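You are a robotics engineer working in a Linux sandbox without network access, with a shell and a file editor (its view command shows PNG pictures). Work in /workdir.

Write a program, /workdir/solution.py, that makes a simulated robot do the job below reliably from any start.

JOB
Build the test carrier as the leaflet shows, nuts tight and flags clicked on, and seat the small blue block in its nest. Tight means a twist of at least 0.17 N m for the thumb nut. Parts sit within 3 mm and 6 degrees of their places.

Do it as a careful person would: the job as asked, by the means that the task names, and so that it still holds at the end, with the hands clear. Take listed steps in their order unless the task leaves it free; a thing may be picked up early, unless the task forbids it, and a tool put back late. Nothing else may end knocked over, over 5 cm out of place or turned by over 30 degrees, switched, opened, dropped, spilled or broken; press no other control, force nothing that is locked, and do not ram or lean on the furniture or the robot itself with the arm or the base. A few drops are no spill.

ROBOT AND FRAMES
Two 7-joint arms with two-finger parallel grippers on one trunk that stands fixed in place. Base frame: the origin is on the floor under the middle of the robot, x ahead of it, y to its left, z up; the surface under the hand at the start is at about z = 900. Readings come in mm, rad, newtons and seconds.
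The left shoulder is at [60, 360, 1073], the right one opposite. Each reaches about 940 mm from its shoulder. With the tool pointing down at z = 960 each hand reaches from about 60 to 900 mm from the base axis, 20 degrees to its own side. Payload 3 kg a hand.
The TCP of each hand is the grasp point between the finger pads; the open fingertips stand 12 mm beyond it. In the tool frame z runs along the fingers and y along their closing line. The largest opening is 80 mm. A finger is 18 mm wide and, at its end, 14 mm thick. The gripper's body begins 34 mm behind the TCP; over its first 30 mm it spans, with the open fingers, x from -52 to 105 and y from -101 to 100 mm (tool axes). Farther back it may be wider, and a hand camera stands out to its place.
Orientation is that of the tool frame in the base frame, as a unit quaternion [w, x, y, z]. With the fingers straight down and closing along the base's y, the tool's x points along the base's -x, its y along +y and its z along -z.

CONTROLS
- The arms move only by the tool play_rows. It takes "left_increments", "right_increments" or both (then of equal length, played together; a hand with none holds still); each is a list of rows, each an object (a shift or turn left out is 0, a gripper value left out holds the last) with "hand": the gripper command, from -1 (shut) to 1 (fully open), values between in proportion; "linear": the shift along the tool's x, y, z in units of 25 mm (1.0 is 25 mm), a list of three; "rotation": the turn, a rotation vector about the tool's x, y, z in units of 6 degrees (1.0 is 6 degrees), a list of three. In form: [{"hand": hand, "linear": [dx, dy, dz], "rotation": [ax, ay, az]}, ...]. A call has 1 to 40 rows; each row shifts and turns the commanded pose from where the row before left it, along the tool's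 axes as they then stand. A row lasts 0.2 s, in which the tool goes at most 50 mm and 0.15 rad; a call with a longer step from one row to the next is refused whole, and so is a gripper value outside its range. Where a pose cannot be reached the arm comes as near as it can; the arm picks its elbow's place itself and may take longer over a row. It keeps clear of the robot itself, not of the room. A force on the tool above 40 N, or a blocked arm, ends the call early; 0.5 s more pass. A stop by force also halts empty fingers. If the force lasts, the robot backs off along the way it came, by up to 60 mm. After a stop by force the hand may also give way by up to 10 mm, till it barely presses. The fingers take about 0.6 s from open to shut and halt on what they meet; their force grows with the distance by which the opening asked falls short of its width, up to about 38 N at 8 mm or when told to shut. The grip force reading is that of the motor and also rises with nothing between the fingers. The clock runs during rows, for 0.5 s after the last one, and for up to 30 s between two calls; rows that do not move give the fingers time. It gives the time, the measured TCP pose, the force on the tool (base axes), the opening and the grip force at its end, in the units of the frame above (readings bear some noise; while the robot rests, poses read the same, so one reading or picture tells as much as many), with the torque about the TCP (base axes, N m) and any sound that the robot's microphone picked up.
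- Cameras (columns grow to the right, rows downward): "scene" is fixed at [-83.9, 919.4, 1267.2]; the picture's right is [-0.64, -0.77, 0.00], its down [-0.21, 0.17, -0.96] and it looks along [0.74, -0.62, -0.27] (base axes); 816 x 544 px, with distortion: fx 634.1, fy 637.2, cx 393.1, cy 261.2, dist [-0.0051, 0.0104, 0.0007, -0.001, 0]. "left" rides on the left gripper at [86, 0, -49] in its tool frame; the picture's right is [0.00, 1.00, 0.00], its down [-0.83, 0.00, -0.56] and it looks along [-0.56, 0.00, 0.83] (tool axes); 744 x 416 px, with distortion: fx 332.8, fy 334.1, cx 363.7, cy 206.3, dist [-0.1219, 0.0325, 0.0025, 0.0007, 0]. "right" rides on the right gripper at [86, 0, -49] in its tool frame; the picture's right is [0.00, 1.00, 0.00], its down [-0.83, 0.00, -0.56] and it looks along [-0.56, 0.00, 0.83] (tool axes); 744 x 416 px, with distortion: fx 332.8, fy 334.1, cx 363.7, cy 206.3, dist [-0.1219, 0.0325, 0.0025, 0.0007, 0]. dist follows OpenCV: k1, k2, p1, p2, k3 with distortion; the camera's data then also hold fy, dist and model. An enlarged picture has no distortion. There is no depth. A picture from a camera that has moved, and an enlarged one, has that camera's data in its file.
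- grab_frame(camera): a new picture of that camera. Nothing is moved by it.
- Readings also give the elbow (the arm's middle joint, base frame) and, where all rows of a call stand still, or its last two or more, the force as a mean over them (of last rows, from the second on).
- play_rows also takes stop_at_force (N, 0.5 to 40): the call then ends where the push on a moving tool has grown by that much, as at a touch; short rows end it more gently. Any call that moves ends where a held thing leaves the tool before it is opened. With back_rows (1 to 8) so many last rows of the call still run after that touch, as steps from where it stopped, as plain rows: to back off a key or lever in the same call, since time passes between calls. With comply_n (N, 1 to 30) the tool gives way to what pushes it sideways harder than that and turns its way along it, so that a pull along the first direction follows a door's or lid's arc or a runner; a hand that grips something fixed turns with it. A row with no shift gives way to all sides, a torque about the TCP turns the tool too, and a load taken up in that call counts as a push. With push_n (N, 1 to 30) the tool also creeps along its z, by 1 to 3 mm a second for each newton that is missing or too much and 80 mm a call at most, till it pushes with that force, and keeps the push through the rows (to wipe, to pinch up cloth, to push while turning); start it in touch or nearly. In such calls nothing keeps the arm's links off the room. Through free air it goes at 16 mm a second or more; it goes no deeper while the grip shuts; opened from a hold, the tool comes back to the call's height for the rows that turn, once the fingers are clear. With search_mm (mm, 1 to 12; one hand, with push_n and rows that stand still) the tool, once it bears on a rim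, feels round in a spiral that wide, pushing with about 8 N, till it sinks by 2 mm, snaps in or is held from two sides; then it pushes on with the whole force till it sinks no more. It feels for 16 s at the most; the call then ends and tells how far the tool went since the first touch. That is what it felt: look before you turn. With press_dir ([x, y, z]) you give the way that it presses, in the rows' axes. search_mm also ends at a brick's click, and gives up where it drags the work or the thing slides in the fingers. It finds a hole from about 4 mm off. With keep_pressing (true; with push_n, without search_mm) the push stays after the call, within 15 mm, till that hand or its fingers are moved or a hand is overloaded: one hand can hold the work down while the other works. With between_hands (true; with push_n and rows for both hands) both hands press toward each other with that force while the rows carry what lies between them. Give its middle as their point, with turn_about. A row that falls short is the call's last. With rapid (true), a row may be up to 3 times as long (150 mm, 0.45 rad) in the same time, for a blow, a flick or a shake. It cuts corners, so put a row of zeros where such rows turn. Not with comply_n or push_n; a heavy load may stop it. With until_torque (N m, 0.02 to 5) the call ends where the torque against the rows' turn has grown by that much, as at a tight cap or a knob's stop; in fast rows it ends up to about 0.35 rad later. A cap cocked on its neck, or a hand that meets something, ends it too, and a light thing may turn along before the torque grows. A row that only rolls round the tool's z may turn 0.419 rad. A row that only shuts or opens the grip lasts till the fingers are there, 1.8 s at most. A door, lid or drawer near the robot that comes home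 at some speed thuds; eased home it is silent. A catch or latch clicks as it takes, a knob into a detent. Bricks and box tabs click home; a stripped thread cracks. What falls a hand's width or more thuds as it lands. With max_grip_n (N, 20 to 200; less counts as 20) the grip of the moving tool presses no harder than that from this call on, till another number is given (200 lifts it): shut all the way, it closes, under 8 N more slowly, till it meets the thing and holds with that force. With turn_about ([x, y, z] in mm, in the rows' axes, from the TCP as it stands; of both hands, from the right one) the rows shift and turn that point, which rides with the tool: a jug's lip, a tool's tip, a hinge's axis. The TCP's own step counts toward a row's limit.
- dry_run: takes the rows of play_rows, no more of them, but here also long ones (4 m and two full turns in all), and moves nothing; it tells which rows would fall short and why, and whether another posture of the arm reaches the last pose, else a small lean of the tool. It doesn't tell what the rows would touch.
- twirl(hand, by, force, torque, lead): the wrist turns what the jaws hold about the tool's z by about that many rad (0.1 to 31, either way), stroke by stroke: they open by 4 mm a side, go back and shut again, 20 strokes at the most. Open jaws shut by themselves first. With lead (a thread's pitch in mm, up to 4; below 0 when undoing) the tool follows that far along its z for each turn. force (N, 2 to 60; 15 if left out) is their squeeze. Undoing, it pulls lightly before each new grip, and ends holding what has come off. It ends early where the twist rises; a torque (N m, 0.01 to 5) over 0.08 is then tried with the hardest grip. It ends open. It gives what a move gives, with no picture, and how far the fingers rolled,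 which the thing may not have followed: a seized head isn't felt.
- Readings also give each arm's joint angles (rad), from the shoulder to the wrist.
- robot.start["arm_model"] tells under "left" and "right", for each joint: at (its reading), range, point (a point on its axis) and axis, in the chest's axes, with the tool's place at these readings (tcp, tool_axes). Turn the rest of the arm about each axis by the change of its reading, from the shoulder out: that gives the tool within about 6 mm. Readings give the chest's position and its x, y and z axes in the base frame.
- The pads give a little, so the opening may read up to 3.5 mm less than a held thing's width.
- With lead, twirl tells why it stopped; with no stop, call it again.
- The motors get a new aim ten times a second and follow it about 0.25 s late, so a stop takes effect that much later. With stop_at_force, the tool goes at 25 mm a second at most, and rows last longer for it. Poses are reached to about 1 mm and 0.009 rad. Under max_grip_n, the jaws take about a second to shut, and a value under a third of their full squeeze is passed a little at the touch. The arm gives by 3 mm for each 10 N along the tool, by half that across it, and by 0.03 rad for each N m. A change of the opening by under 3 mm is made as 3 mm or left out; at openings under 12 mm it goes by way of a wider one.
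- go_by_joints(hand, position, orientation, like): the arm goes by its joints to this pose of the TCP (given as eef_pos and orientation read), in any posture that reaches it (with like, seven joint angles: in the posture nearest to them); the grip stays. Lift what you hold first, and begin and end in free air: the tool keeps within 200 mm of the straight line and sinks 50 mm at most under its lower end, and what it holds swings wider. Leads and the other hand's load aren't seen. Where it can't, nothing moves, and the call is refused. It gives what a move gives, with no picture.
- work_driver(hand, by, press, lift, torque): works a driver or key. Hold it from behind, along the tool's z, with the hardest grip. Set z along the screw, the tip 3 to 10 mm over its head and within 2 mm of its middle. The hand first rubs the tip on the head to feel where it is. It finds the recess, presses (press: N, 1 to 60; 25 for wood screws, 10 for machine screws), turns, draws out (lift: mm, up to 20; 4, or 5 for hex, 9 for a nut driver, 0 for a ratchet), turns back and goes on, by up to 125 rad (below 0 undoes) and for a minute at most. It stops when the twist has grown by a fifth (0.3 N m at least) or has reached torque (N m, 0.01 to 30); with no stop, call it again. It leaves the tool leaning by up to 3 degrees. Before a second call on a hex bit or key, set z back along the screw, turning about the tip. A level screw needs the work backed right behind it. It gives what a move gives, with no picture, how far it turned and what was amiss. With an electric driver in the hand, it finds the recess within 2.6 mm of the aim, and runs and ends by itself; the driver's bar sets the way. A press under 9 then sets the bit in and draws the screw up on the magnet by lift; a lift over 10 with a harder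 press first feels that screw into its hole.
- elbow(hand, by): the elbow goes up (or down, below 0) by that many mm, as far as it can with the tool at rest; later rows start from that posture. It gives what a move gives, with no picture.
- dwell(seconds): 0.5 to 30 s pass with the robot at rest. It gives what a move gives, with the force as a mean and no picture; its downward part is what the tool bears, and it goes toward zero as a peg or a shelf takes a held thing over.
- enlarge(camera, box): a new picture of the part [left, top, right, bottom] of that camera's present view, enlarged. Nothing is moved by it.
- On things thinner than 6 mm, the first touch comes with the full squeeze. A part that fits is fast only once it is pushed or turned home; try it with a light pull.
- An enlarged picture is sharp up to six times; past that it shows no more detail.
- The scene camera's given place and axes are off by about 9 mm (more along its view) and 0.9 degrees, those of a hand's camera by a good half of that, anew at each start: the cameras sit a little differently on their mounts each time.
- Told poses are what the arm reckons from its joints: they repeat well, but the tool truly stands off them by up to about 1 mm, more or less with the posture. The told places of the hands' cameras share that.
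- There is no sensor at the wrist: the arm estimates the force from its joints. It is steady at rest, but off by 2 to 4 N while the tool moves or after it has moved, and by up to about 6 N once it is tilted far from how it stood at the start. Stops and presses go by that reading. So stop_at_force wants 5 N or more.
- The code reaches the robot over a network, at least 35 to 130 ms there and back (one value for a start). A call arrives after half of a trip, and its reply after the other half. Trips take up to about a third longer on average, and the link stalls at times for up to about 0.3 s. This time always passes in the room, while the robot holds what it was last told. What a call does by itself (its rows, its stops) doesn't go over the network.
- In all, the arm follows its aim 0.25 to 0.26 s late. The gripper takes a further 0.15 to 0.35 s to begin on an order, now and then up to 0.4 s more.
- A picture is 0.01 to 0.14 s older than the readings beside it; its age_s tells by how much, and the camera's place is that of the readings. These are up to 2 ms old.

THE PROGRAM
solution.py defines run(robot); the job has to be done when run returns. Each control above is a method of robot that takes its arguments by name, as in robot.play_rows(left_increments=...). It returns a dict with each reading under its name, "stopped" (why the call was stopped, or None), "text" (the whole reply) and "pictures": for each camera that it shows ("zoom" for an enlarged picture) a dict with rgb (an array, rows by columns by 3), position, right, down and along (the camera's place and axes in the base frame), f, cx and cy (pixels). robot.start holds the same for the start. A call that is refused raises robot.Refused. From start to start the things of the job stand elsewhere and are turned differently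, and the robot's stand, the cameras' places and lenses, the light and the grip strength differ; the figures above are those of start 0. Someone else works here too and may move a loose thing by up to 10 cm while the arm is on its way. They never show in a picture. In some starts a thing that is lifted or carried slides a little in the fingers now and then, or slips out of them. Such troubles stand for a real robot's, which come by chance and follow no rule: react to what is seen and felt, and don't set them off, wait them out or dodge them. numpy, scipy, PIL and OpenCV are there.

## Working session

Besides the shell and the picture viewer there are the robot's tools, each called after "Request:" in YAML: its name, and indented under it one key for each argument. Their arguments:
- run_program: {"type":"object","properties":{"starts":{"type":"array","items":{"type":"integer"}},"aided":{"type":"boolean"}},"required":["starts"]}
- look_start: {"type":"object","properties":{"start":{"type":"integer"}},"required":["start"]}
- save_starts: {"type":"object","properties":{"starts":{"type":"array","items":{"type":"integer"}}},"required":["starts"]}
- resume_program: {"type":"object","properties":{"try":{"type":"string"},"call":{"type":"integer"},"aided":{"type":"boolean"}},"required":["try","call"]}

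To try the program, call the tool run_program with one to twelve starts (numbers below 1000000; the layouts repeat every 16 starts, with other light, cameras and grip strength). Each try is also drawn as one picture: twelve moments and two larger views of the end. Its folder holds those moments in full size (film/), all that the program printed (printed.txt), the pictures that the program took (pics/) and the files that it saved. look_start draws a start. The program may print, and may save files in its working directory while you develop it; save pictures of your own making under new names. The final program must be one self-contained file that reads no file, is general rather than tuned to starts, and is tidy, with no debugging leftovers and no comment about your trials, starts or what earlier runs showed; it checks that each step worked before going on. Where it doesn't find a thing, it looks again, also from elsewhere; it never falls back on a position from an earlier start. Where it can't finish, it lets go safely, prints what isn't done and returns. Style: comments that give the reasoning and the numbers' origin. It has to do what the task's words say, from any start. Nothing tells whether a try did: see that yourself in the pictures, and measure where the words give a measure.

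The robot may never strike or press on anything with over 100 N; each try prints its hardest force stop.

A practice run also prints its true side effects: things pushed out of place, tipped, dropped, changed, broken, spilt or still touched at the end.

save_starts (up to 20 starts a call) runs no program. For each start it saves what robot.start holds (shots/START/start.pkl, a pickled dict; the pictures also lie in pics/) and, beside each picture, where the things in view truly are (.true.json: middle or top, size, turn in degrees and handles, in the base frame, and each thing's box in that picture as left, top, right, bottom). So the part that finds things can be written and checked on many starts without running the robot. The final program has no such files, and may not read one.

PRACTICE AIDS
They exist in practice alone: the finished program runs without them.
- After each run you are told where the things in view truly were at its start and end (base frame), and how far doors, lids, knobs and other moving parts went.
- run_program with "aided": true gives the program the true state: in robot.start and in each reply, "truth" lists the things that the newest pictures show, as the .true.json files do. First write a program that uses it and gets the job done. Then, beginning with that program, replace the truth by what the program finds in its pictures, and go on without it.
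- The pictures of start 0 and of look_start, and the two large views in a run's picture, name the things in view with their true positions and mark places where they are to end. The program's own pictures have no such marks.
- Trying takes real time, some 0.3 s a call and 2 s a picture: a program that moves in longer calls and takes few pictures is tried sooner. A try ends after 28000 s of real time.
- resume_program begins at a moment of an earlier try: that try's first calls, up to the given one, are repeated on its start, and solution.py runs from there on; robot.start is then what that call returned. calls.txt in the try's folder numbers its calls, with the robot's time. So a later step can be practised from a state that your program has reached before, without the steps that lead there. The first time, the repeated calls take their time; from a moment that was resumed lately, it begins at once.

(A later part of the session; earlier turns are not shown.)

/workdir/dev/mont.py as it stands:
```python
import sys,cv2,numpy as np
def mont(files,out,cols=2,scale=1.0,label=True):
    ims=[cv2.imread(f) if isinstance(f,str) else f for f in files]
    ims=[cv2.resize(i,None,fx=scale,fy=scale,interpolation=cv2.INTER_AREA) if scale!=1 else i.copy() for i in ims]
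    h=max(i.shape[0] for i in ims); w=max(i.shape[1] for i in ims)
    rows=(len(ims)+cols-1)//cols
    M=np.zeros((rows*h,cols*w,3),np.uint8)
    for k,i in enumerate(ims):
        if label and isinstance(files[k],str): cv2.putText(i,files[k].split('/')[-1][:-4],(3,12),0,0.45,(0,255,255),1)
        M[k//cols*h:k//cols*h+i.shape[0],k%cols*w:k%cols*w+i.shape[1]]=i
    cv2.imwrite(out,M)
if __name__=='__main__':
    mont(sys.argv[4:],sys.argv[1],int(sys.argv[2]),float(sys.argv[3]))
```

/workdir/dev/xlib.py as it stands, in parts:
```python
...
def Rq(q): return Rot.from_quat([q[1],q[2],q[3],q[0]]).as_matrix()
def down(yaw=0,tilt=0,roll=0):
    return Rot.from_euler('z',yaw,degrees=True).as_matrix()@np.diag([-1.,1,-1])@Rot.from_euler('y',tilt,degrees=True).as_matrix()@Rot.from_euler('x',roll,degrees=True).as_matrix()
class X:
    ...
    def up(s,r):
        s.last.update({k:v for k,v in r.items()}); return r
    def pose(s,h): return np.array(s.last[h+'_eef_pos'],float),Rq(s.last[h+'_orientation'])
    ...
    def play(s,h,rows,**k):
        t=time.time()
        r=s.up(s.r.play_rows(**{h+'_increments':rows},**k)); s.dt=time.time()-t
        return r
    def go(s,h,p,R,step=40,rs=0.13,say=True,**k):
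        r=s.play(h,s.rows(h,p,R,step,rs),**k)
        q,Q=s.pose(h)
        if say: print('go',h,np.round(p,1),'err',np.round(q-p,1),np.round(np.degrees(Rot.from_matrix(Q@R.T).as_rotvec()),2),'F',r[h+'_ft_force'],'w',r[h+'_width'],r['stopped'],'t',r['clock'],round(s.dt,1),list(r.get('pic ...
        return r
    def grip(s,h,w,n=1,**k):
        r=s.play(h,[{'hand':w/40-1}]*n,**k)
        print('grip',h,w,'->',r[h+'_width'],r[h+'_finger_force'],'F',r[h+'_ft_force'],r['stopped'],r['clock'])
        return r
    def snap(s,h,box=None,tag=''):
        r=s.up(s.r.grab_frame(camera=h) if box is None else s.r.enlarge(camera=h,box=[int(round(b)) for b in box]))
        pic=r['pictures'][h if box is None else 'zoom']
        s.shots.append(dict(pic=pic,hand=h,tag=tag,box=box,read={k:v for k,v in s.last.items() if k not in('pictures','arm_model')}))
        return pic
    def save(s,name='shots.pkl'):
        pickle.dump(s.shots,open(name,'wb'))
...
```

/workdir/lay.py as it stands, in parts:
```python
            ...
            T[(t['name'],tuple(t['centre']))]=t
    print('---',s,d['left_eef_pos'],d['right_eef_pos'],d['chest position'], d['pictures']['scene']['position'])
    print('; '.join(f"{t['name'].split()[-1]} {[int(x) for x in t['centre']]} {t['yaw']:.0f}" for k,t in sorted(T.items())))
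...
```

View /workdir/pics/m.png

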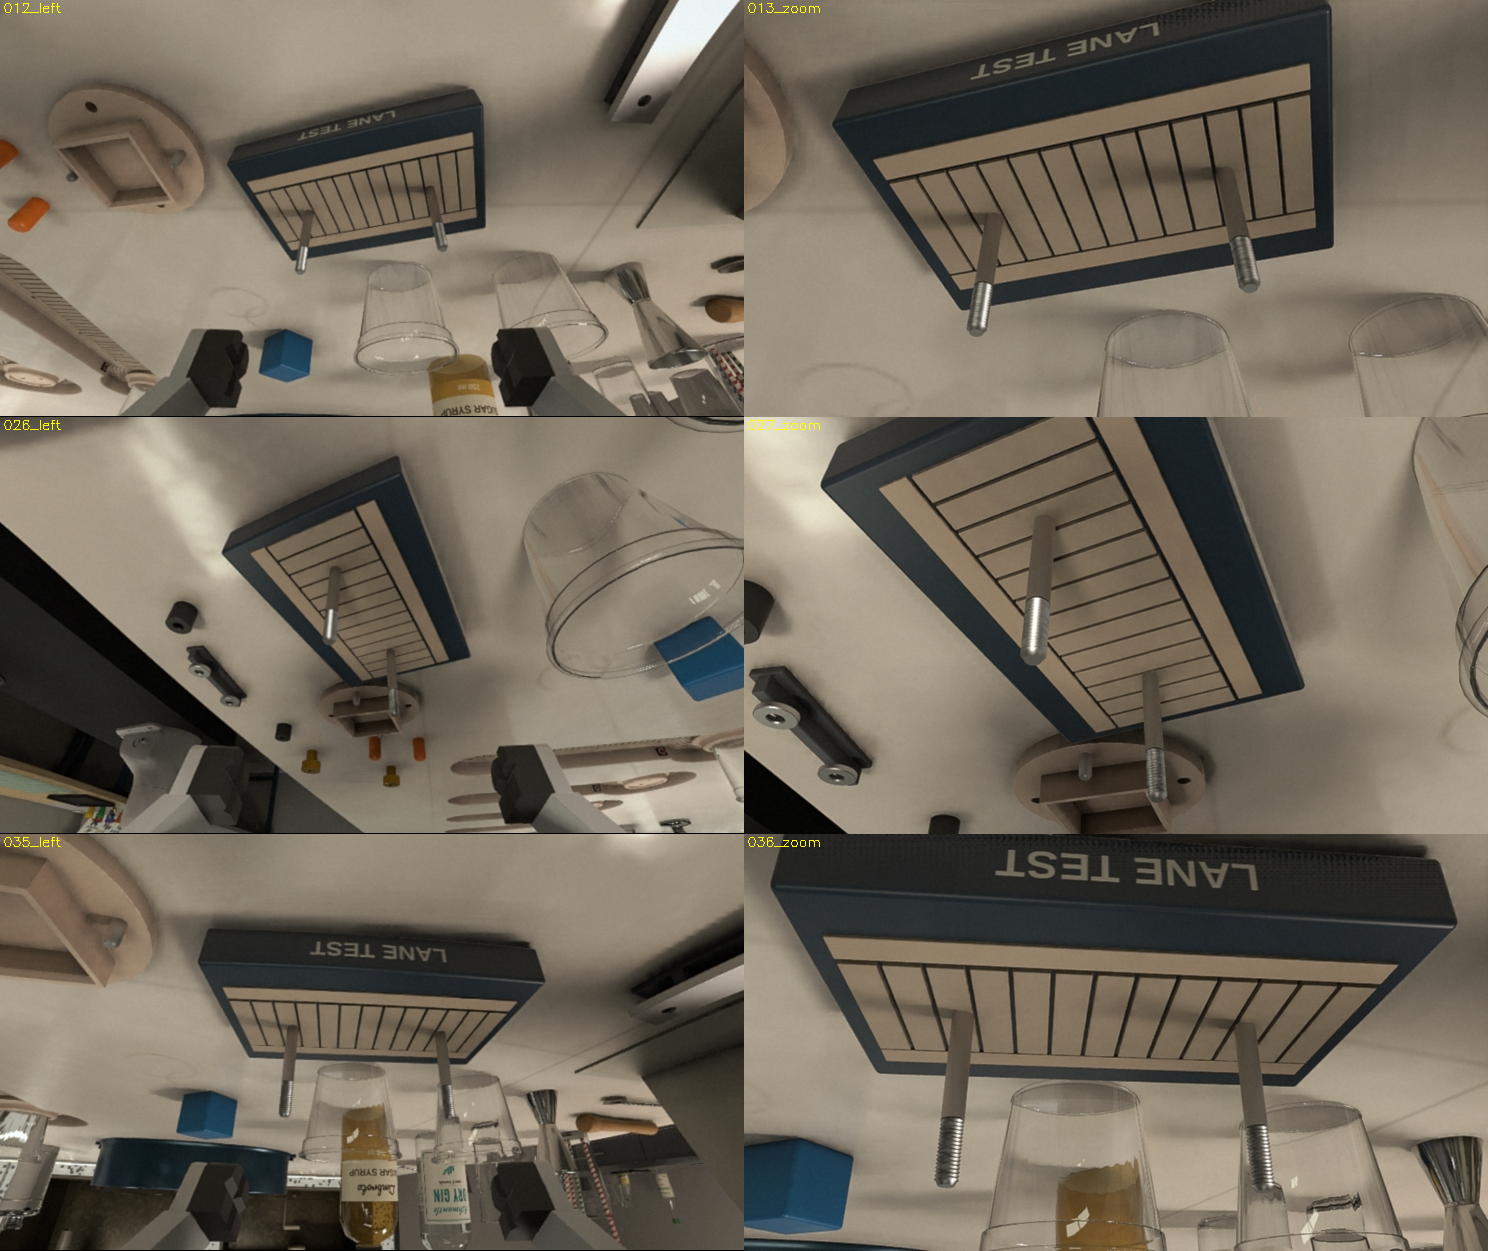

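```bash
cd /workdir; cat >> dev/xlib.py <<'EOF'
    def dwell(s,t=0.5): return s.up(s.r.dwell(seconds=t))
    def aim(s,h,P,yaw,tilt,d,off=0):
        R=down(yaw,tilt)
        a=np.radians(34+off)
        c=np.array(P,float)-d*(R@np.array([-np.sin(a),0,np.cos(a)]))
        s.go(h,c-R@np.array([86,0,-49.]),R); s.dwell(1.0)
    def zoomat(s,h,P,half,tag=''):
        p,R=s.pose(h); v=R.T@(np.array(P,float)-p)-np.array([86,0,-49.])
        X=np.array([v[1],v@[-.83,0,-.56],v@[-.56,0,.83]]); u=X[:2]/X[2]; u=u*(1-.12*u@u+.03*(u@u)**2)
        c=u*333+[364,206]; r=half/X[2]*333
        return s.snap(h,[max(0,c[0]-r*1.78),max(0,c[1]-r),min(744,c[0]+r*1.78),min(416,c[1]+r)],tag)
EOF
cat > dev/e2.py <<'EOF'
def run(robot):
    x=X(robot)
    x.go('right',[450,-300,1240],down(0))
    x.go('left',[620,200,1100],down(10))
    for i in range(6):
        r=x.dwell(0.5); print(r['clock'],r['left_eef_pos'],r['left_orientation'],r['left_ft_force'])
    for d in (1,0.3,0.3,-0.5,0.1):
        r=x.play('left',[{'linear':[d/25,0,0]}]); print('step',d,r['clock'],r['left_eef_pos'],r['left_orientation'],r['left_ft_force'])
        r=x.dwell(1); print(r['clock'],r['left_eef_pos'],r['left_orientation'],r['left_ft_force'])
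    J=[684,220,921]; P=[658,63,910]
    for yaw,tilt,d,off in ((14,20,200,-14),(50,0,200,0),(0,-10,210,0),(-50,0,200,0),(-100,0,200,-10),(-166,5,200,-10)):
        x.aim('left',J,yaw,tilt,d,off)
        x.snap('left',tag='jig'); x.zoomat('left',J,60,'jig')
        if yaw in (0,-100):
            x.zoomat('left',[684+9,220-36,955],25,'stud')
    for yaw,tilt,d,off in ((-166,5,190,-10),(-100,0,170,0),(-45,0,170,0),(6,20,170,-14),(6,-15,190,0)):
        x.aim('left',P,yaw,tilt,d,off)
        x.snap('left',tag='puck'); x.zoomat('left',P,55,'puck')
    for name,Q,half in (('spacer',[551,23,908],20),('nut',[557,-66,913],22),('flag',[649,-32,913],22),('washer',[533,115,914],20),('bracket',[575,375,915],50)):
        for yaw,tilt,d,off in ((0,0,170,-20),(0,-10,170,10)) if name!='bracket' else ((0,0,190,-15),):
            x.aim('left',Q,yaw,tilt,d,off)
            x.zoomat('left',Q,half,name)
    x.snap('left',tag='bracket')
    # fingers at several widths
    x.go('left',[560,0,1060],down(0)); x.dwell(1)
    for w in (80,30,18,0):
        x.grip('left',w); x.snap('left',[364-150,416-168,364+150,416],'fingers%d'%w)
    x.grip('left',80)
    # look at the left hand with the right camera
    x.go('left',[560,100,1100],down(0))
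    R=down(90,-50)
    x.go('right',[560,-250,1100],R); x.dwell(1); x.snap('right',tag='hand')
    x.go('left',[560,100,1100],down(-90)); x.dwell(1); x.snap('right',tag='hand')
    x.save()
EOF
cat dev/xlib.py dev/e2.py > solution.py
```

```text
(no output)
```

Request:
run_program:
  starts: [0]

```text
start 0: the program ran to its end; ended at 111 s after 110 calls; force stops 0; side effects: none; picture: runs/004_start0/film.png
truly, at the start (base frame, mm): belt jig middle [684.0, 220.0, 935.0], turned -76.0 degrees; belt bracket middle [575.0, 375.0, 915.0], turned -2.0 degrees; carrier puck middle [658.0, 63.0, 912.0], turned -174.0 degrees; spacer middle [551.0, 23.0, 908.0], turned -44.0 degrees; washer middle [535.0, 169.0, 914.0], turned -91.0 degrees; spacer middle [553.0, 226.0, 908.0], turned 94.0 degrees; washer middle [533.0, 115.0, 914.0], turned -91.0 degrees; small block middle [942.0, 119.0, 922.0], turned -138.0 degrees; thumb nut middle [557.0, -66.0, 913.0], turned -30.0 degrees; sensor flag middle [649.0, -32.0, 913.0], turned 125.0 degrees; thumb nut middle [654.0, -153.0, 913.0], turned 57.0 degrees; sensor flag middle [702.0, -47.0, 913.0], turned -103.0 degrees; parts rest middle [575.0, 375.0, 906.0], turned -2.0 degrees; plastic cup middle [800.0, 370.0, 938.0], turned -90.0 degrees; parts rest middle [534.0, 142.0, 906.0], turned -1.0 degrees; plastic cup middle [810.0, 250.0, 938.0], turned -90.0 degrees
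truly, at the end (base frame, mm): belt jig middle [684.0, 220.0, 935.0], turned -76.0 degrees; belt bracket middle [575.0, 375.0, 915.0], turned -2.0 degrees; carrier puck middle [658.0, 63.0, 912.0], turned -174.0 degrees; spacer middle [551.0, 23.0, 908.0], turned -44.0 degrees; washer middle [535.0, 169.0, 914.0], turned -91.0 degrees; spacer middle [553.0, 226.0, 908.0], turned 94.0 degrees; washer middle [533.0, 115.0, 914.0], turned -91.0 degrees; small block middle [942.0, 119.0, 922.0], turned -138.0 degrees; thumb nut middle [557.0, -66.0, 913.0], turned -30.0 degrees; sensor flag middle [649.0, -32.0, 913.0], turned 125.0 degrees; thumb nut middle [654.0, -153.0, 913.0], turned 57.0 degrees; sensor flag middle [702.0, -47.0, 913.0], turned -103.0 degrees; parts rest middle [534.0, 142.0, 906.0], turned -1.0 degrees; first lane key middle [503.0, -188.0, 775.0], slid to -0.0 (shut 0.0, open 5.0); plastic cup middle [810.0, 250.0, 938.0], turned -90.0 degrees; parts rest middle [575.0, 375.0, 906.0], turned -2.0 degrees
truly, parts that move: main switch turns from 0 (shut) to 90 (open) degrees: 0 at the start, 0 to 0 on the way, 0 at the end; first lane key slides from 0 (shut) to 5 (open) mm: -0 at the start, -0 to -0 on the way, -0 at the end; second lane key slides from 0 (shut) to 5 (open) mm: -0 at the start, -0 to -0 on the way, -0 at the end
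9, 0.5, 0.1] w 79.9 None t 37.6 2.6 []
go left [ 668.2  216.1 1053.8] err [ 0.   0.2 -0.3] [ 0.19  0.17 -0.31] F [-1.1, 0.2, 0.3] w 79.9 None t 41.7 2.7 []
go left [ 639.    58.3 1033.3] err [ 0.2 -0.2  0.4] [-0.03 -0.09  0.15] F [-0.2, 0.6, 0.4] w 79.9 None t 45.0 1.7 []
go left [ 659.6   71.9 1001.9] err [ 0.3 -0.5  0.2] [-0.16  0.01  0.02] F [-3.0, -0.4, -0.2] w 79.9 None t 49.1 1.7 []
go left [ 651.6   69.4 1001.9] err [-0.7  0.4  0.1] [ 0.08 -0.41  0.08] F [0.9, 0.6, -0.5] w 79.9 None t 53.0 1.5 []
go left [ 721.7   69.7 1004.5] err [ 0.4  0.7 -0.7] [-0.06  0.19  0.3 ] F [1.2, 0.6, 0.1] w 79.9 None t 57.1 3.1 []
go left [ 610.6   58.  1009.6] err [-0.4  0.3 -0.3] [ 0.16 -0.07 -0.2 ] F [0.2, -1.6, 0.6] w 79.9 None t 60.6 1.5 []
go left [ 595.9   23.  1024. ] err [-0.5 -0.7  0.1] [-0.11  0.11 -0.23] F [0.1, 1.1, -1.4] w 79.9 None t 63.5 1.5 []
go left [506.7  23.  974.6] err [ 0.9  0.4 -0.7] [ 0.33 -0.1   0.14] F [-0.5, 0.9, 2.1] w 79.9 None t 66.3 1.8 []
go left [ 601.9  -66.  1029. ] err [0.  0.2 0.1] [-0.11 -0.11 -0.11] F [-0.6, 1.2, 0.2] w 79.9 None t 69.2 1.6 []
go left [512.7 -66.  979.6] err [ 0.1 -0.3  0.5] [0.09 0.13 0.24] F [-0.3, -0.8, 1.5] w 79.9 None t 72.3 2.1 []
go left [ 693.9  -32.  1029. ] err [-0.4  0.5  0. ] [-0.23 -0.11  0.23] F [-2.7, 0.5, -0.1] w 79.9 None t 75.5 1.5 []
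go left [604.7 -32.  979.6] err [0.3 0.8 0.4] [ 0.15  0.02 -0.45] F [-1.6, -0.2, 0.6] w 79.9 None t 78.3 1.1 []
go left [ 577.9  115.  1030. ] err [-0.4 -0.2 -0.3] [-0.23 -0.23  0.23] F [-0.6, -1.1, -0.2] w 79.9 None t 81.3 1.2 []
go left [488.7 115.  980.6] err [0.  0.4 0.1] [0.22 0.13 0.13] F [-0.7, 1.0, 1.3] w 79.9 None t 84.1 1.0 []
go left [ 599.1  375.  1045.6] err [ 1.   0.8 -0.4] [-0.11 -0.11 -0.34] F [-2.2, -0.6, -0.5] w 79.9 None t 88.0 1.6 []
go left [ 560    0 1060] err [-0.8 -0.6 -0.4] [-0.11 -0.11  0.  ] F [-1.1, 1.1, -1.3] w 79.9 None t 92.2 3.3 []
grip left 80 -> 79.9 0.1 F [-1.5, 0.6, -0.9] None 94.5
grip left 30 -> 30.6 0.1 F [-1.5, 0.7, -0.9] None 96.2
grip left 18 -> 18.4 0.0 F [-1.5, 0.7, -1.0] None 97.4
grip left 0 -> 0.0 26.3 F [-1.5, 0.7, -1.0] None 98.5
grip left 80 -> 79.6 0.1 F [-1.5, 0.7, -1.0] None 100.1
go left [ 560  100 1100] err [ 0.4  0.1 -0.4] [ 0.    0.11 -0.11] F [-1.7, -0.2, -0.2] w 79.6 None t 101.2 1.1 []
go right [ 560 -250 1100] err [ 0.1 -0.7  0.6] [0.2  0.04 0.29] F [-1.2, -2.9, 0.8] w 79.9 None t 104.6 2.5 []
go left [ 560  100 1100] err [ 0.4  0.4 -0.4] [-0.32 -0.   -0.  ] F [-0.6, -1.6, 1.2] w 79.6 None t 109.4 3.0 []
```

```bash
cd /workdir; d=$(ls -d runs/* | tail -1); echo $d; ls $d/pics/*.png | xargs -n1 basename | tr '\n' ' '; head -24 $d/printed.txt | cut -c1-200
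```

```text
runs/004_start0
000_left.png 000_right.png 000_scene.png 025_left.png 026_zoom.png 030_left.png 031_zoom.png 034_left.png 035_zoom.png 036_zoom.png 040_left.png 041_zoom.png 045_left.png 046_zoom.png 047_zoom.png 050_left.png 051_zoom.png 055_left.png 056_zoom.png 060_left.png 061_zoom.png 064_left.png 065_zoom.png 069_left.png 070_zoom.png 074_left.png 075_zoom.png 078_zoom.png 082_zoom.png 085_zoom.png 089_zoom.png 092_zoom.png 096_zoom.png 099_zoom.png 103_zoom.png 106_zoom.png 107_left.png 112_zoom.png 114_zoom.png 117_zoom.png 119_zoom.png 125_right.png 129_right.png go right [ 450 -300 1240] err [0.2 0.3 0.1] [ 0.11  0.   -0.11] F [-0.5, -1.0, -1.3] w 79.9 None t 1.8 1.6 []
go left [ 620  200 1100] err [-0.3 -0.6  0.9] [0.22 0.13 0.1 ] F [-2.5, 1.3, 0.9] w 79.9 None t 3.4 1.4 []
4.4 [619.9, 199.9, 1100.9] [-0.001, -0.087, 0.996, 0.001] [-1.9, 1.0, 0.8]
5.5 [619.9, 199.9, 1100.9] [-0.001, -0.087, 0.996, 0.001] [-1.9, 1.0, 0.8]
6.5 [619.9, 199.9, 1100.9] [-0.001, -0.087, 0.996, 0.001] [-1.8, 1.0, 0.7]
7.6 [619.9, 199.9, 1100.9] [-0.001, -0.087, 0.996, 0.001] [-1.9, 0.9, 0.7]
8.6 [619.9, 199.9, 1100.9] [-0.001, -0.087, 0.996, 0.001] [-1.8, 1.0, 0.7]
9.7 [619.9, 199.9, 1100.9] [-0.001, -0.087, 0.996, 0.001] [-1.8, 0.9, 0.7]
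step 1 10.5 [619.2, 199.8, 1100.8] [-0.001, -0.087, 0.996, 0.001] [-1.3, 0.1, 0.4]
12.0 [619.0, 199.6, 1100.5] [-0.001, -0.087, 0.996, 0.001] [-1.3, -0.1, 0.6]
step 0.3 12.8 [619.0, 199.6, 1100.5] [-0.001, -0.087, 0.996, 0.001] [-1.3, 0.0, 0.6]
14.3 [619.0, 199.6, 1100.5] [-0.001, -0.087, 0.996, 0.001] [-1.4, -0.1, 0.6]
step 0.3 15.1 [618.6, 199.0, 1100.4] [-0.001, -0.087, 0.996, 0.001] [-0.8, 0.4, 0.3]
16.7 [618.6, 199.1, 1100.4] [-0.001, -0.087, 0.996, 0.001] [-0.9, 0.4, 0.3]
step -0.5 17.4 [619.2, 199.9, 1100.5] [-0.001, -0.087, 0.996, 0.001] [-1.1, 0.2, 0.5]
19.0 [619.2, 199.8, 1100.5] [-0.001, -0.087, 0.996, 0.001] [-1.1, 0.2, 0.6]
step 0.1 19.8 [619.2, 199.7, 1100.5] [-0.001, -0.087, 0.996, 0.001] [-1.2, 0.2, 0.5]
21.3 [619.2, 199.8, 1100.5] [-0.001, -0.087, 0.996, 0.001] [-1.1, 0.3, 0.5]
go left [ 746.2  235.5 1045.5] err [-0.5 -0.6 -0.4] [-0.08 -0.29 -0.1 ] F [0.1, 0.9, -0.7] w 79.9 None t 22.9 2.2 []
go left [ 667.4  200.2 1037.8] err [0.1 0.6 1.3] [-0.26  0.01  0.05] F [-0.3, 0.3, 1.1] w 79.9 None t 26.5 1.8 []
go left [ 631.3  220.  1038.7] err [-0.1 -0.2  0.1] [ 0.35  0.13 -0.08] F [-0.9, -0.7, 0.3] w 79.9 None t 30.2 2.5 []
go left [ 667.4  239.8 1037.8] err [ 0.7 -0.8 -0.4] [-0.26  0.25 -0.31] F [-1.6, -0.9, -0.5] w 79.9 None t 33.9 2.6 []
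go left [ 683.2  215.4 1054.7] err [-0.1  0.5  0.6] [ 0.07 -0.09 -0.23] F [-0.9, 0.5, 0.1] w 79.9 None t 37.6 2.6 []
go left [ 668.2  216.1 1053.8] err [ 0.   0.2 -0.3] [ 0.19  0.17 -0.31] F [-1.1, 0.2, 0.3] w 79.9 None t 41.7 2.7 []
```

```bash
cd /workdir/runs/004_start0/pics; python3 /workdir/dev/mont.py /workdir/pics/m.png 2 1 026_zoom.png 036_zoom.png 056_zoom.png 070_zoom.png 075_zoom.png 106_zoom.png;  python3 /workdir/dev/mont.py /workdir/pics/m2.png 3 0.7 078_zoom.png 082_zoom.png 085_zoom.png 089_zoom.png 092_zoom.png 096_zoom.png 099_zoom.png 103_zoom.png 112_zoom.png 114_zoom.png 117_zoom.png 119_zoom.png; python3 /workdir/dev/mont.py /workdir/pics/m3.png 2 1 125_right.png 129_right.png
```

```text
(no output)
```

View /workdir/pics/m.png

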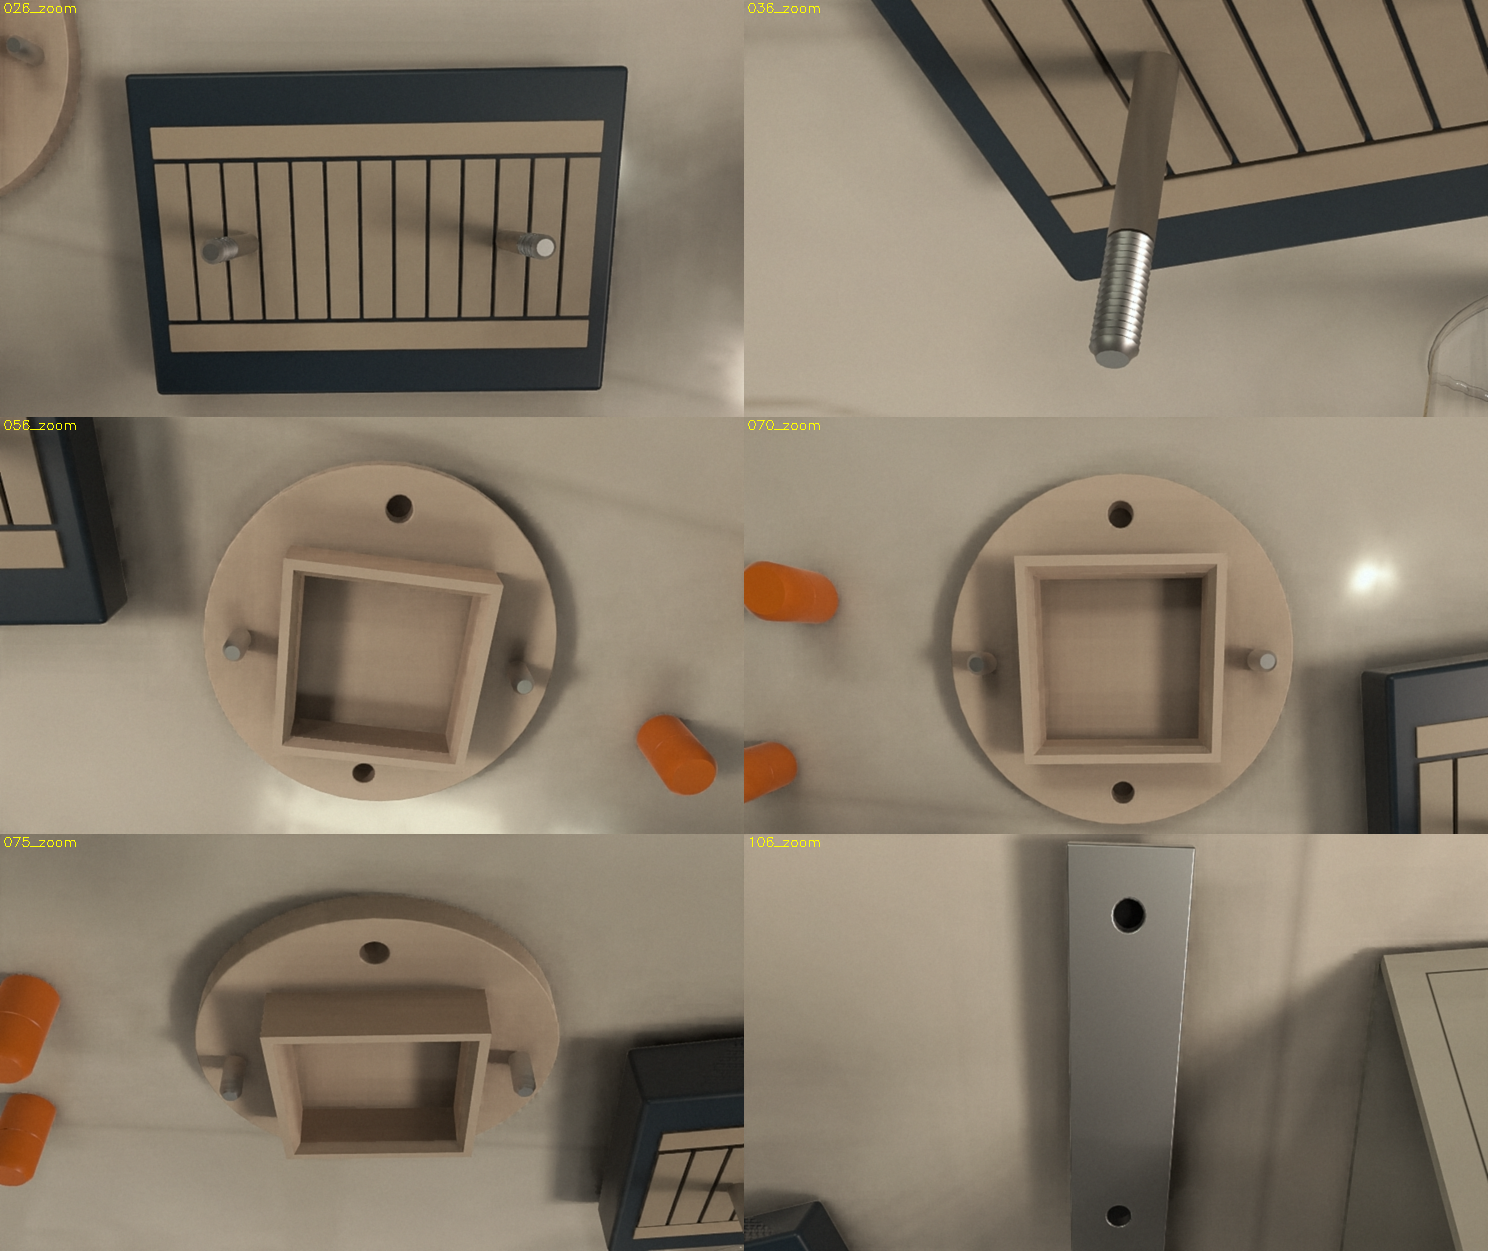

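View /workdir/pics/m2.png

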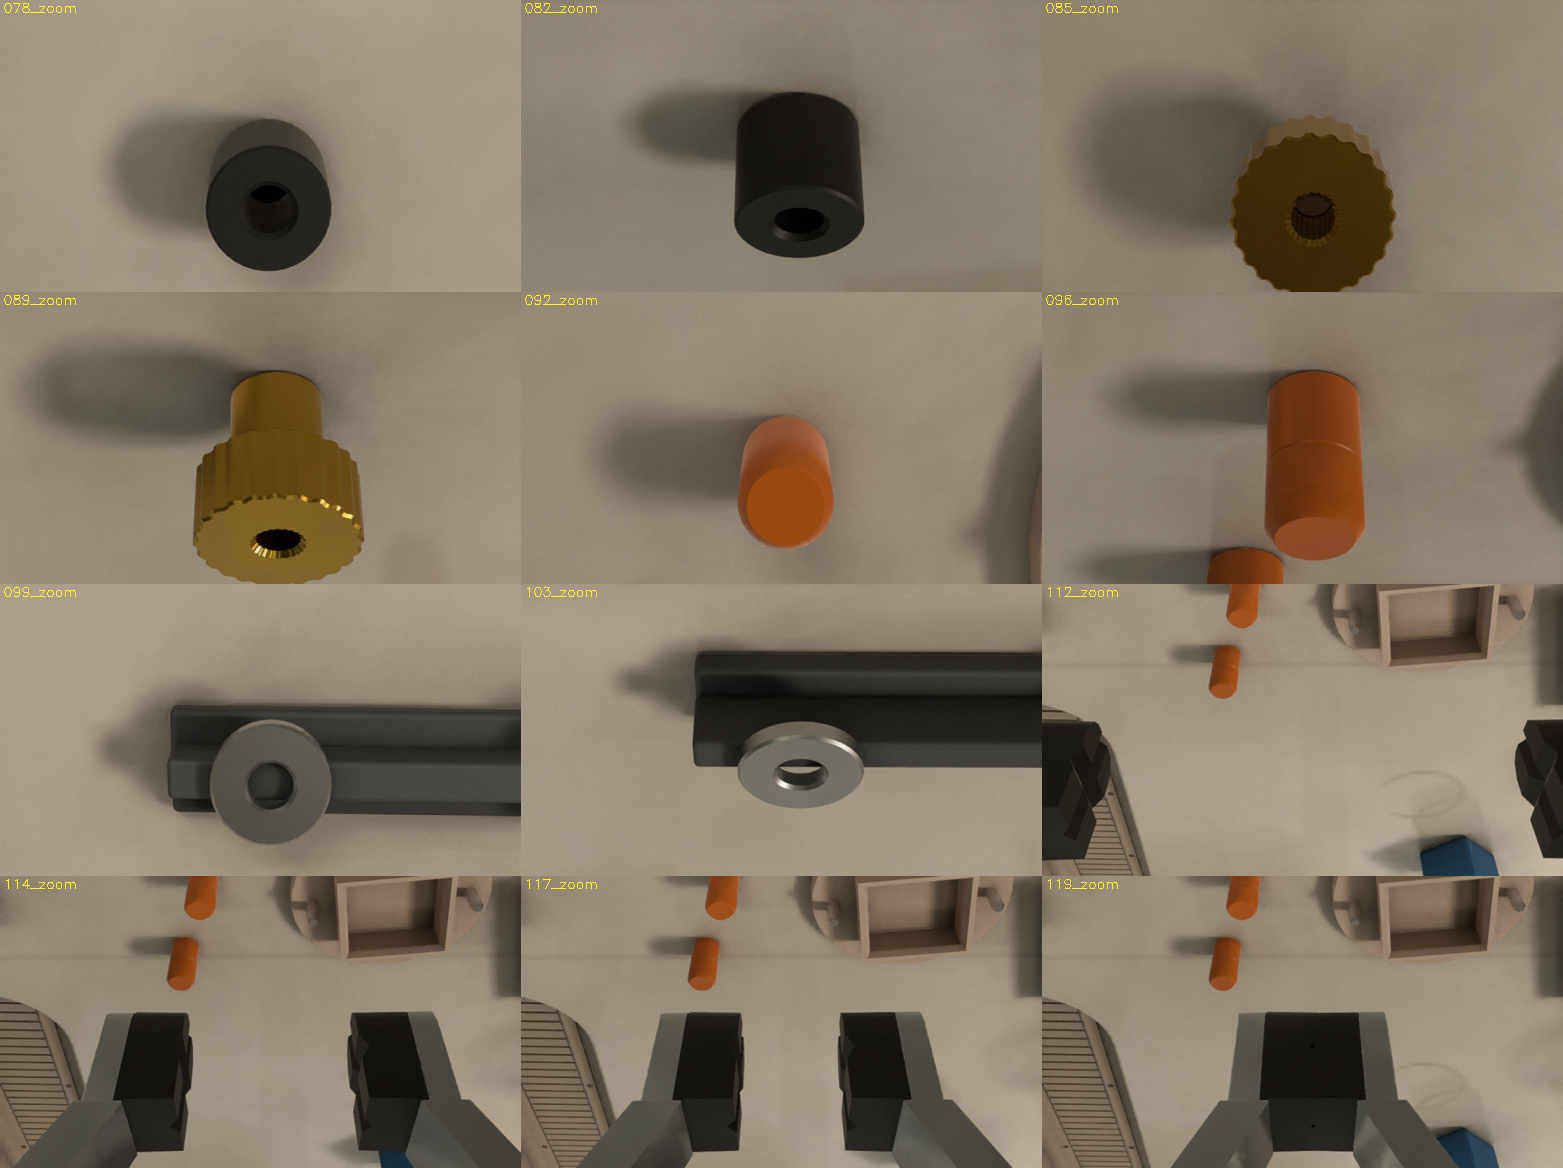

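View /workdir/pics/m3.png

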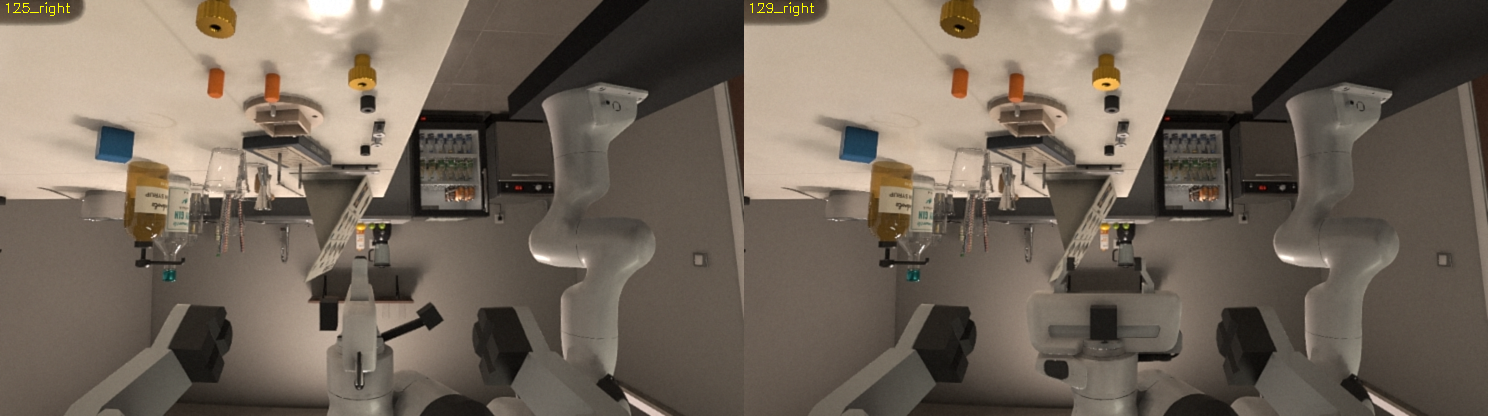

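```bash
cd /workdir; cat > dev/g1.py <<'EOF'
import pickle,numpy as np,sys,cv2
sys.path.insert(0,'/workdir/dev')
from xlib import *
from mont import mont
S=pickle.load(open('runs/004_start0/shots.pkl','rb'))
for i,s in enumerate(S):
    p=s['pic']; h=s['hand']; R=Rq(s['read'][h+'_orientation']); t=np.array(s['read'][h+'_eef_pos'])
    if i%4==0 or h=='right': print(i,s['tag'],np.round(R.T@(p['position']-t),2), np.round(R.T@p['along'],4), np.round(R.T@p['right'],4),p['f'])
def proj(p,P):
    X=(P-p['position'])@np.array([p['right'],p['down'],p['along']]).T
    u=X[...,:2]/X[...,2:]
    if 'dist' in p:
        k1,k2,p1,p2,k3=p['dist']; r=(u**2).sum(-1); x,y=u[...,0],u[...,1]; g=1+k1*r+k2*r*r
        u=np.stack([x*g+2*p1*x*y+p2*(r+2*x*x),y*g+p1*(r+2*y*y)+2*p2*x*y],-1)
    return u*[p['f'],p.get('fy',p['f'])]+[p['cx'],p['cy']]
out=[]
for s,ax in zip(S[-2:],(0,1)):
    R=Rq(s['read']['left_orientation']); t=np.array(s['read']['left_eef_pos'])
    a,b=np.meshgrid(np.arange(-130,130,1/3),np.arange(-190,30,1/3))
    L=np.stack([a*(ax==0),a*(ax==1),b],-1)
    uv=proj(s['pic'],L@R.T+t).astype(np.float32)
    im=cv2.remap(s['pic']['rgb'][...,::-1].copy(),uv[...,0],uv[...,1],cv2.INTER_CUBIC)
    im=np.clip(im*1.6,0,255).astype(np.uint8)
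    for k in range(-120,130,20): cv2.line(im,((k+130)*3,0),((k+130)*3,8),(0,255,255)); cv2.putText(im,str(k),((k+130)*3-10,20),0,.4,(0,255,255))
    for k in range(-180,30,20): cv2.line(im,(0,(k+190)*3),(780,(k+190)*3),(0,128,128)); cv2.putText(im,str(k),(0,(k+190)*3),0,.4,(0,255,255))
    out.append(im)
mont(out,'pics/m.png',2)
EOF
python3 dev/g1.py
```

```text
0 jig [ 85.78  -0.99 -47.97] [-0.5619  0.0013  0.8272] [ 1.8e-03  1.0e+00 -3.0e-04] 332.8
4 jig [ 86.07  -1.28 -47.87] [-0.5606  0.0029  0.8281] [ 0.0021  1.     -0.002 ] 332.8
8 jig [ 85.26  -0.85 -47.7 ] [-0.5626  0.0014  0.8267] [ 1.8000e-03  1.0001e+00 -5.0000e-04] 661.0
12 jig [ 86.01   1.37 -48.07] [-5.624e-01 -5.000e-04  8.268e-01] [0.001  1.     0.0013] 332.8
16 puck [ 84.92   0.38 -48.14] [-5.597e-01 -6.000e-04  8.287e-01] [0.0017 0.9999 0.0019] 332.8
20 puck [ 85.79  -1.14 -47.83] [-0.5614  0.0012  0.8275] [ 1.8e-03  1.0e+00 -1.0e-04] 332.8
24 spacer [ 85.8   -1.06 -48.1 ] [-0.5609  0.0029  0.8279] [ 0.0013  1.     -0.0027] 1571.6
28 flag [ 85.81  -0.55 -47.74] [-0.5616  0.002   0.8274] [ 0.0012  1.     -0.0015] 1413.4
32 bracket [ 85.7   -1.19 -47.77] [-0.5612  0.0021  0.8276] [ 0.0012  1.     -0.0017] 713.1
36 fingers18 [ 85.6   -0.8  -48.07] [-0.5609  0.0023  0.8279] [ 0.0022  1.     -0.0014] 765.2
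38 hand [ 86.3   -0.59 -48.93] [-0.5636  0.0029  0.826 ] [-3.0e-04  1.0e+00 -3.7e-03] 332.8
39 hand [ 86.3   -0.49 -48.93] [-0.5636  0.0029  0.826 ] [-3.0e-04  1.0e+00 -3.7e-03] 332.8
```

View /workdir/pics/m.png

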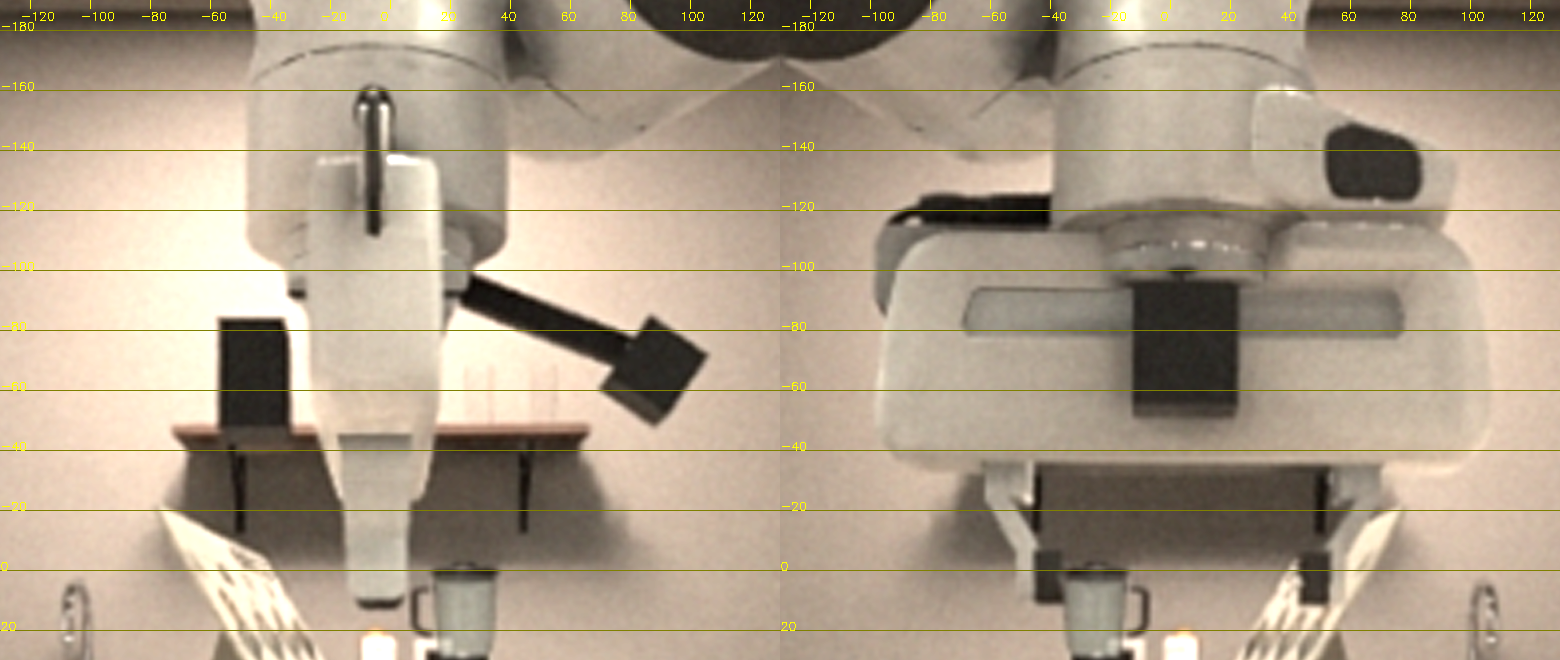

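```bash
cd /workdir; cat > dev/vis0.py <<'EOF'
import pickle,numpy as np,sys,cv2
from scipy.spatial.transform import Rotation as Rot
from scipy.optimize import least_squares
def Rq(q): return Rot.from_quat([q[1],q[2],q[3],q[0]]).as_matrix()
def rz(a): c,s=np.cos(a),np.sin(a); return np.array([[c,-s,0],[s,c,0],[0,0,1.]])
def rv(v): return Rot.from_rotvec(v).as_matrix()
a=np.arctan2(.5615,.8275)
A0=np.array([[0,1,0],[-np.cos(a),0,-np.sin(a)],[-np.sin(a),0,np.cos(a)]]); C0=np.array([85.6,0,-48.5])
class V:
    def __init__(s,shot,mode='cam'):
        p=shot['pic']; s.p=p; s.tag=shot['tag']; h=shot['hand']; s.read=shot['read']; s.hand=h
        s.im=cv2.GaussianBlur(p['rgb'].astype(np.float32),(0,0),0.8)
        A=np.array([p['right'],p['down'],p['along']]); U,_,W=np.linalg.svd(A); A=U@W
        s.Rc=A.T@A0; s.tc=p['position']-s.Rc@C0
        s.Rt=Rq(s.read[h+'_orientation']); s.tt=np.array(s.read[h+'_eef_pos'])
        s.R,s.t=(s.Rc,s.tc) if mode=='cam' else (s.Rt,s.tt) if mode=='tool' else (s.Rc,s.tt)
        s.set(np.zeros(6))
    def set(s,c,d=np.zeros(6)):
        R=rv(d[3:])@s.R
        s.C=s.t+d[:3]+R@(C0+c[:3]); s.A=rv(c[3:6])@A0@R.T
    def proj(s,P):
        p=s.p; X=(P-s.C)@s.A.T
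        u=X[...,:2]/X[...,2:]
        if 'dist' in p:
            k1,k2,p1,p2,k3=p['dist']; r=(u**2).sum(-1); x,y=u[...,0],u[...,1]; g=1+k1*r+k2*r*r
            u=np.stack([x*g+2*p1*x*y+p2*(r+2*x*x),y*g+p1*(r+2*y*y)+2*p2*x*y],-1)
        return u*[p['f'],p.get('fy',p['f'])]+[p['cx'],p['cy']]
    def meas(s,P,T,kind,rng):
        uv=s.proj(P); t=s.proj(P+T*0.1)-uv; t/=np.linalg.norm(t,axis=1,keepdims=True); n=np.c_[t[:,1],-t[:,0]]
        k=s.p['f']/((P-s.C)@s.A[2])
        Rr=max(3,int(rng*np.median(k))); o=np.arange(-Rr-4,Rr+4.01,.5)
        prof=0
        for q in (-2,-1,0,1,2):
            m=(uv[:,None]+n[:,None]*o[None,:,None]+q*t[:,None]).astype(np.float32)
            prof=prof+cv2.remap(s.im,m[...,0],m[...,1],cv2.INTER_LINEAR,borderMode=cv2.BORDER_REPLICATE)/5
        g=np.zeros_like(prof); g[:,1:-1]=prof[:,2:]-prof[:,:-2]
        L=prof.mean(2); G=np.linalg.norm(g,axis=2)/1.73
        from scipy.ndimage import gaussian_filter1d
        rid=gaussian_filter1d(L,max(1.5,np.median(k)*0.8),axis=1,order=2)*10
        kk=kind[:,None]
        resp=np.where(kk==2,rid,np.where(kk==0,G,g.mean(2)*kk))
        resp2=resp*np.exp(-.5*(o/Rr)**2)*(abs(o)<=Rr)
        i=np.clip(resp2.argmax(1),1,len(o)-2); j=np.arange(len(P))
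        a,b,c=resp[j,i-1],resp[j,i],resp[j,i+1]
        off=o[i]+.5*np.clip(.5*(a-c)/np.minimum(a-2*b+c,-1e-6),-1,1)
        H,W=s.im.shape[:2]
        ok=(uv[:,0]>5)&(uv[:,0]<W-6)&(uv[:,1]>5)&(uv[:,1]<H-6)&(b>1.0)
        return uv+off[:,None]*n,n,k,ok
    def draw(s,P,z=1):
        im=cv2.resize(s.p['rgb'][...,::-1],None,fx=z,fy=z,interpolation=cv2.INTER_CUBIC)
        for u in s.proj(P):
            if abs(u).max()<5000: cv2.circle(im,(int((u[0]+.5)*z*16-8),int((u[1]+.5)*z*16-8)),12,(0,255,0),-1,cv2.LINE_AA,4)
        return im
    def rect(s,o,ex,ey,w,h,k):
        a,b=np.meshgrid(np.arange(-w,w,1/k),np.arange(h,-h,-1/k))
        uv=s.proj(o+a[...,None]*ex+b[...,None]*ey).astype(np.float32)
        return cv2.remap(s.p['rgb'][...,::-1].copy(),uv[...,0],uv[...,1],cv2.INTER_CUBIC)
def line(a,b,n,kind):
    a,b=np.array(a,float),np.array(b,float); u=(np.arange(n)+.5)[:,None]/n
    return a+(b-a)*u,np.tile((b-a)/np.linalg.norm(b-a),(n,1)),np.full(n,kind)
def circ(c,r,n,kind):
    t=np.arange(n)*2*np.pi/n
    return np.c_[np.cos(t),np.sin(t),0*t]*r+c,np.c_[-np.sin(t),np.cos(t),0*t],np.full(n,kind)
def cat(L): return [np.concatenate(x) for x in zip(*L)]
def place(m,p): R=rz(p[3]); return m[0]@R.T+p[:3],m[1]@R.T,m[2]
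def fit(views,model,x0,rngs,prior=None,fs=0.08):
    x=np.array(x0,float)
    for rng in rngs:
        M=[v.meas(*model(x,i,v),rng) for i,v in enumerate(views)]
        def res(x):
            out=[]
            for i,v in enumerate(views):
                P=model(x,i,v)[0]; q,n,k,ok=M[i]
                out.append((((v.proj(P)-q)*n).sum(1)/k)[ok])
            if prior: out.append(prior(x))
            return np.concatenate(out)
        r=least_squares(res,x,loss='cauchy',f_scale=max(fs,rng/8),x_scale='jac',max_nfev=12); x=r.x
    f=res(x)
    return x,np.median(abs(f)),np.mean(abs(f)<0.2)
EOF
cat > dev/g2.py <<'EOF'
import sys; sys.path.insert(0,'/workdir/dev')
from vis0 import *
from mont import mont
S=pickle.load(open('runs/004_start0/shots.pkl','rb'))
Vs=[V(s) for s in S if s['tag']=='jig']
R=rz(np.radians(-76))
out=[v.rect(np.array([684,220,921.]),R[:,0],R[:,1],80,55,4) for v in Vs[1::2]]
for im in out:
    for k in range(-80,80,10): cv2.line(im,((k+80)*4,0),((k+80)*4,440),(0,128,128))
    for k in range(-50,55,10): cv2.line(im,(0,(k+55)*4),(640,(k+55)*4),(0,128,128))
mont(out[:4],'pics/m.png',2)
EOF
python3 dev/g2.py
```

```text
(no output)
```

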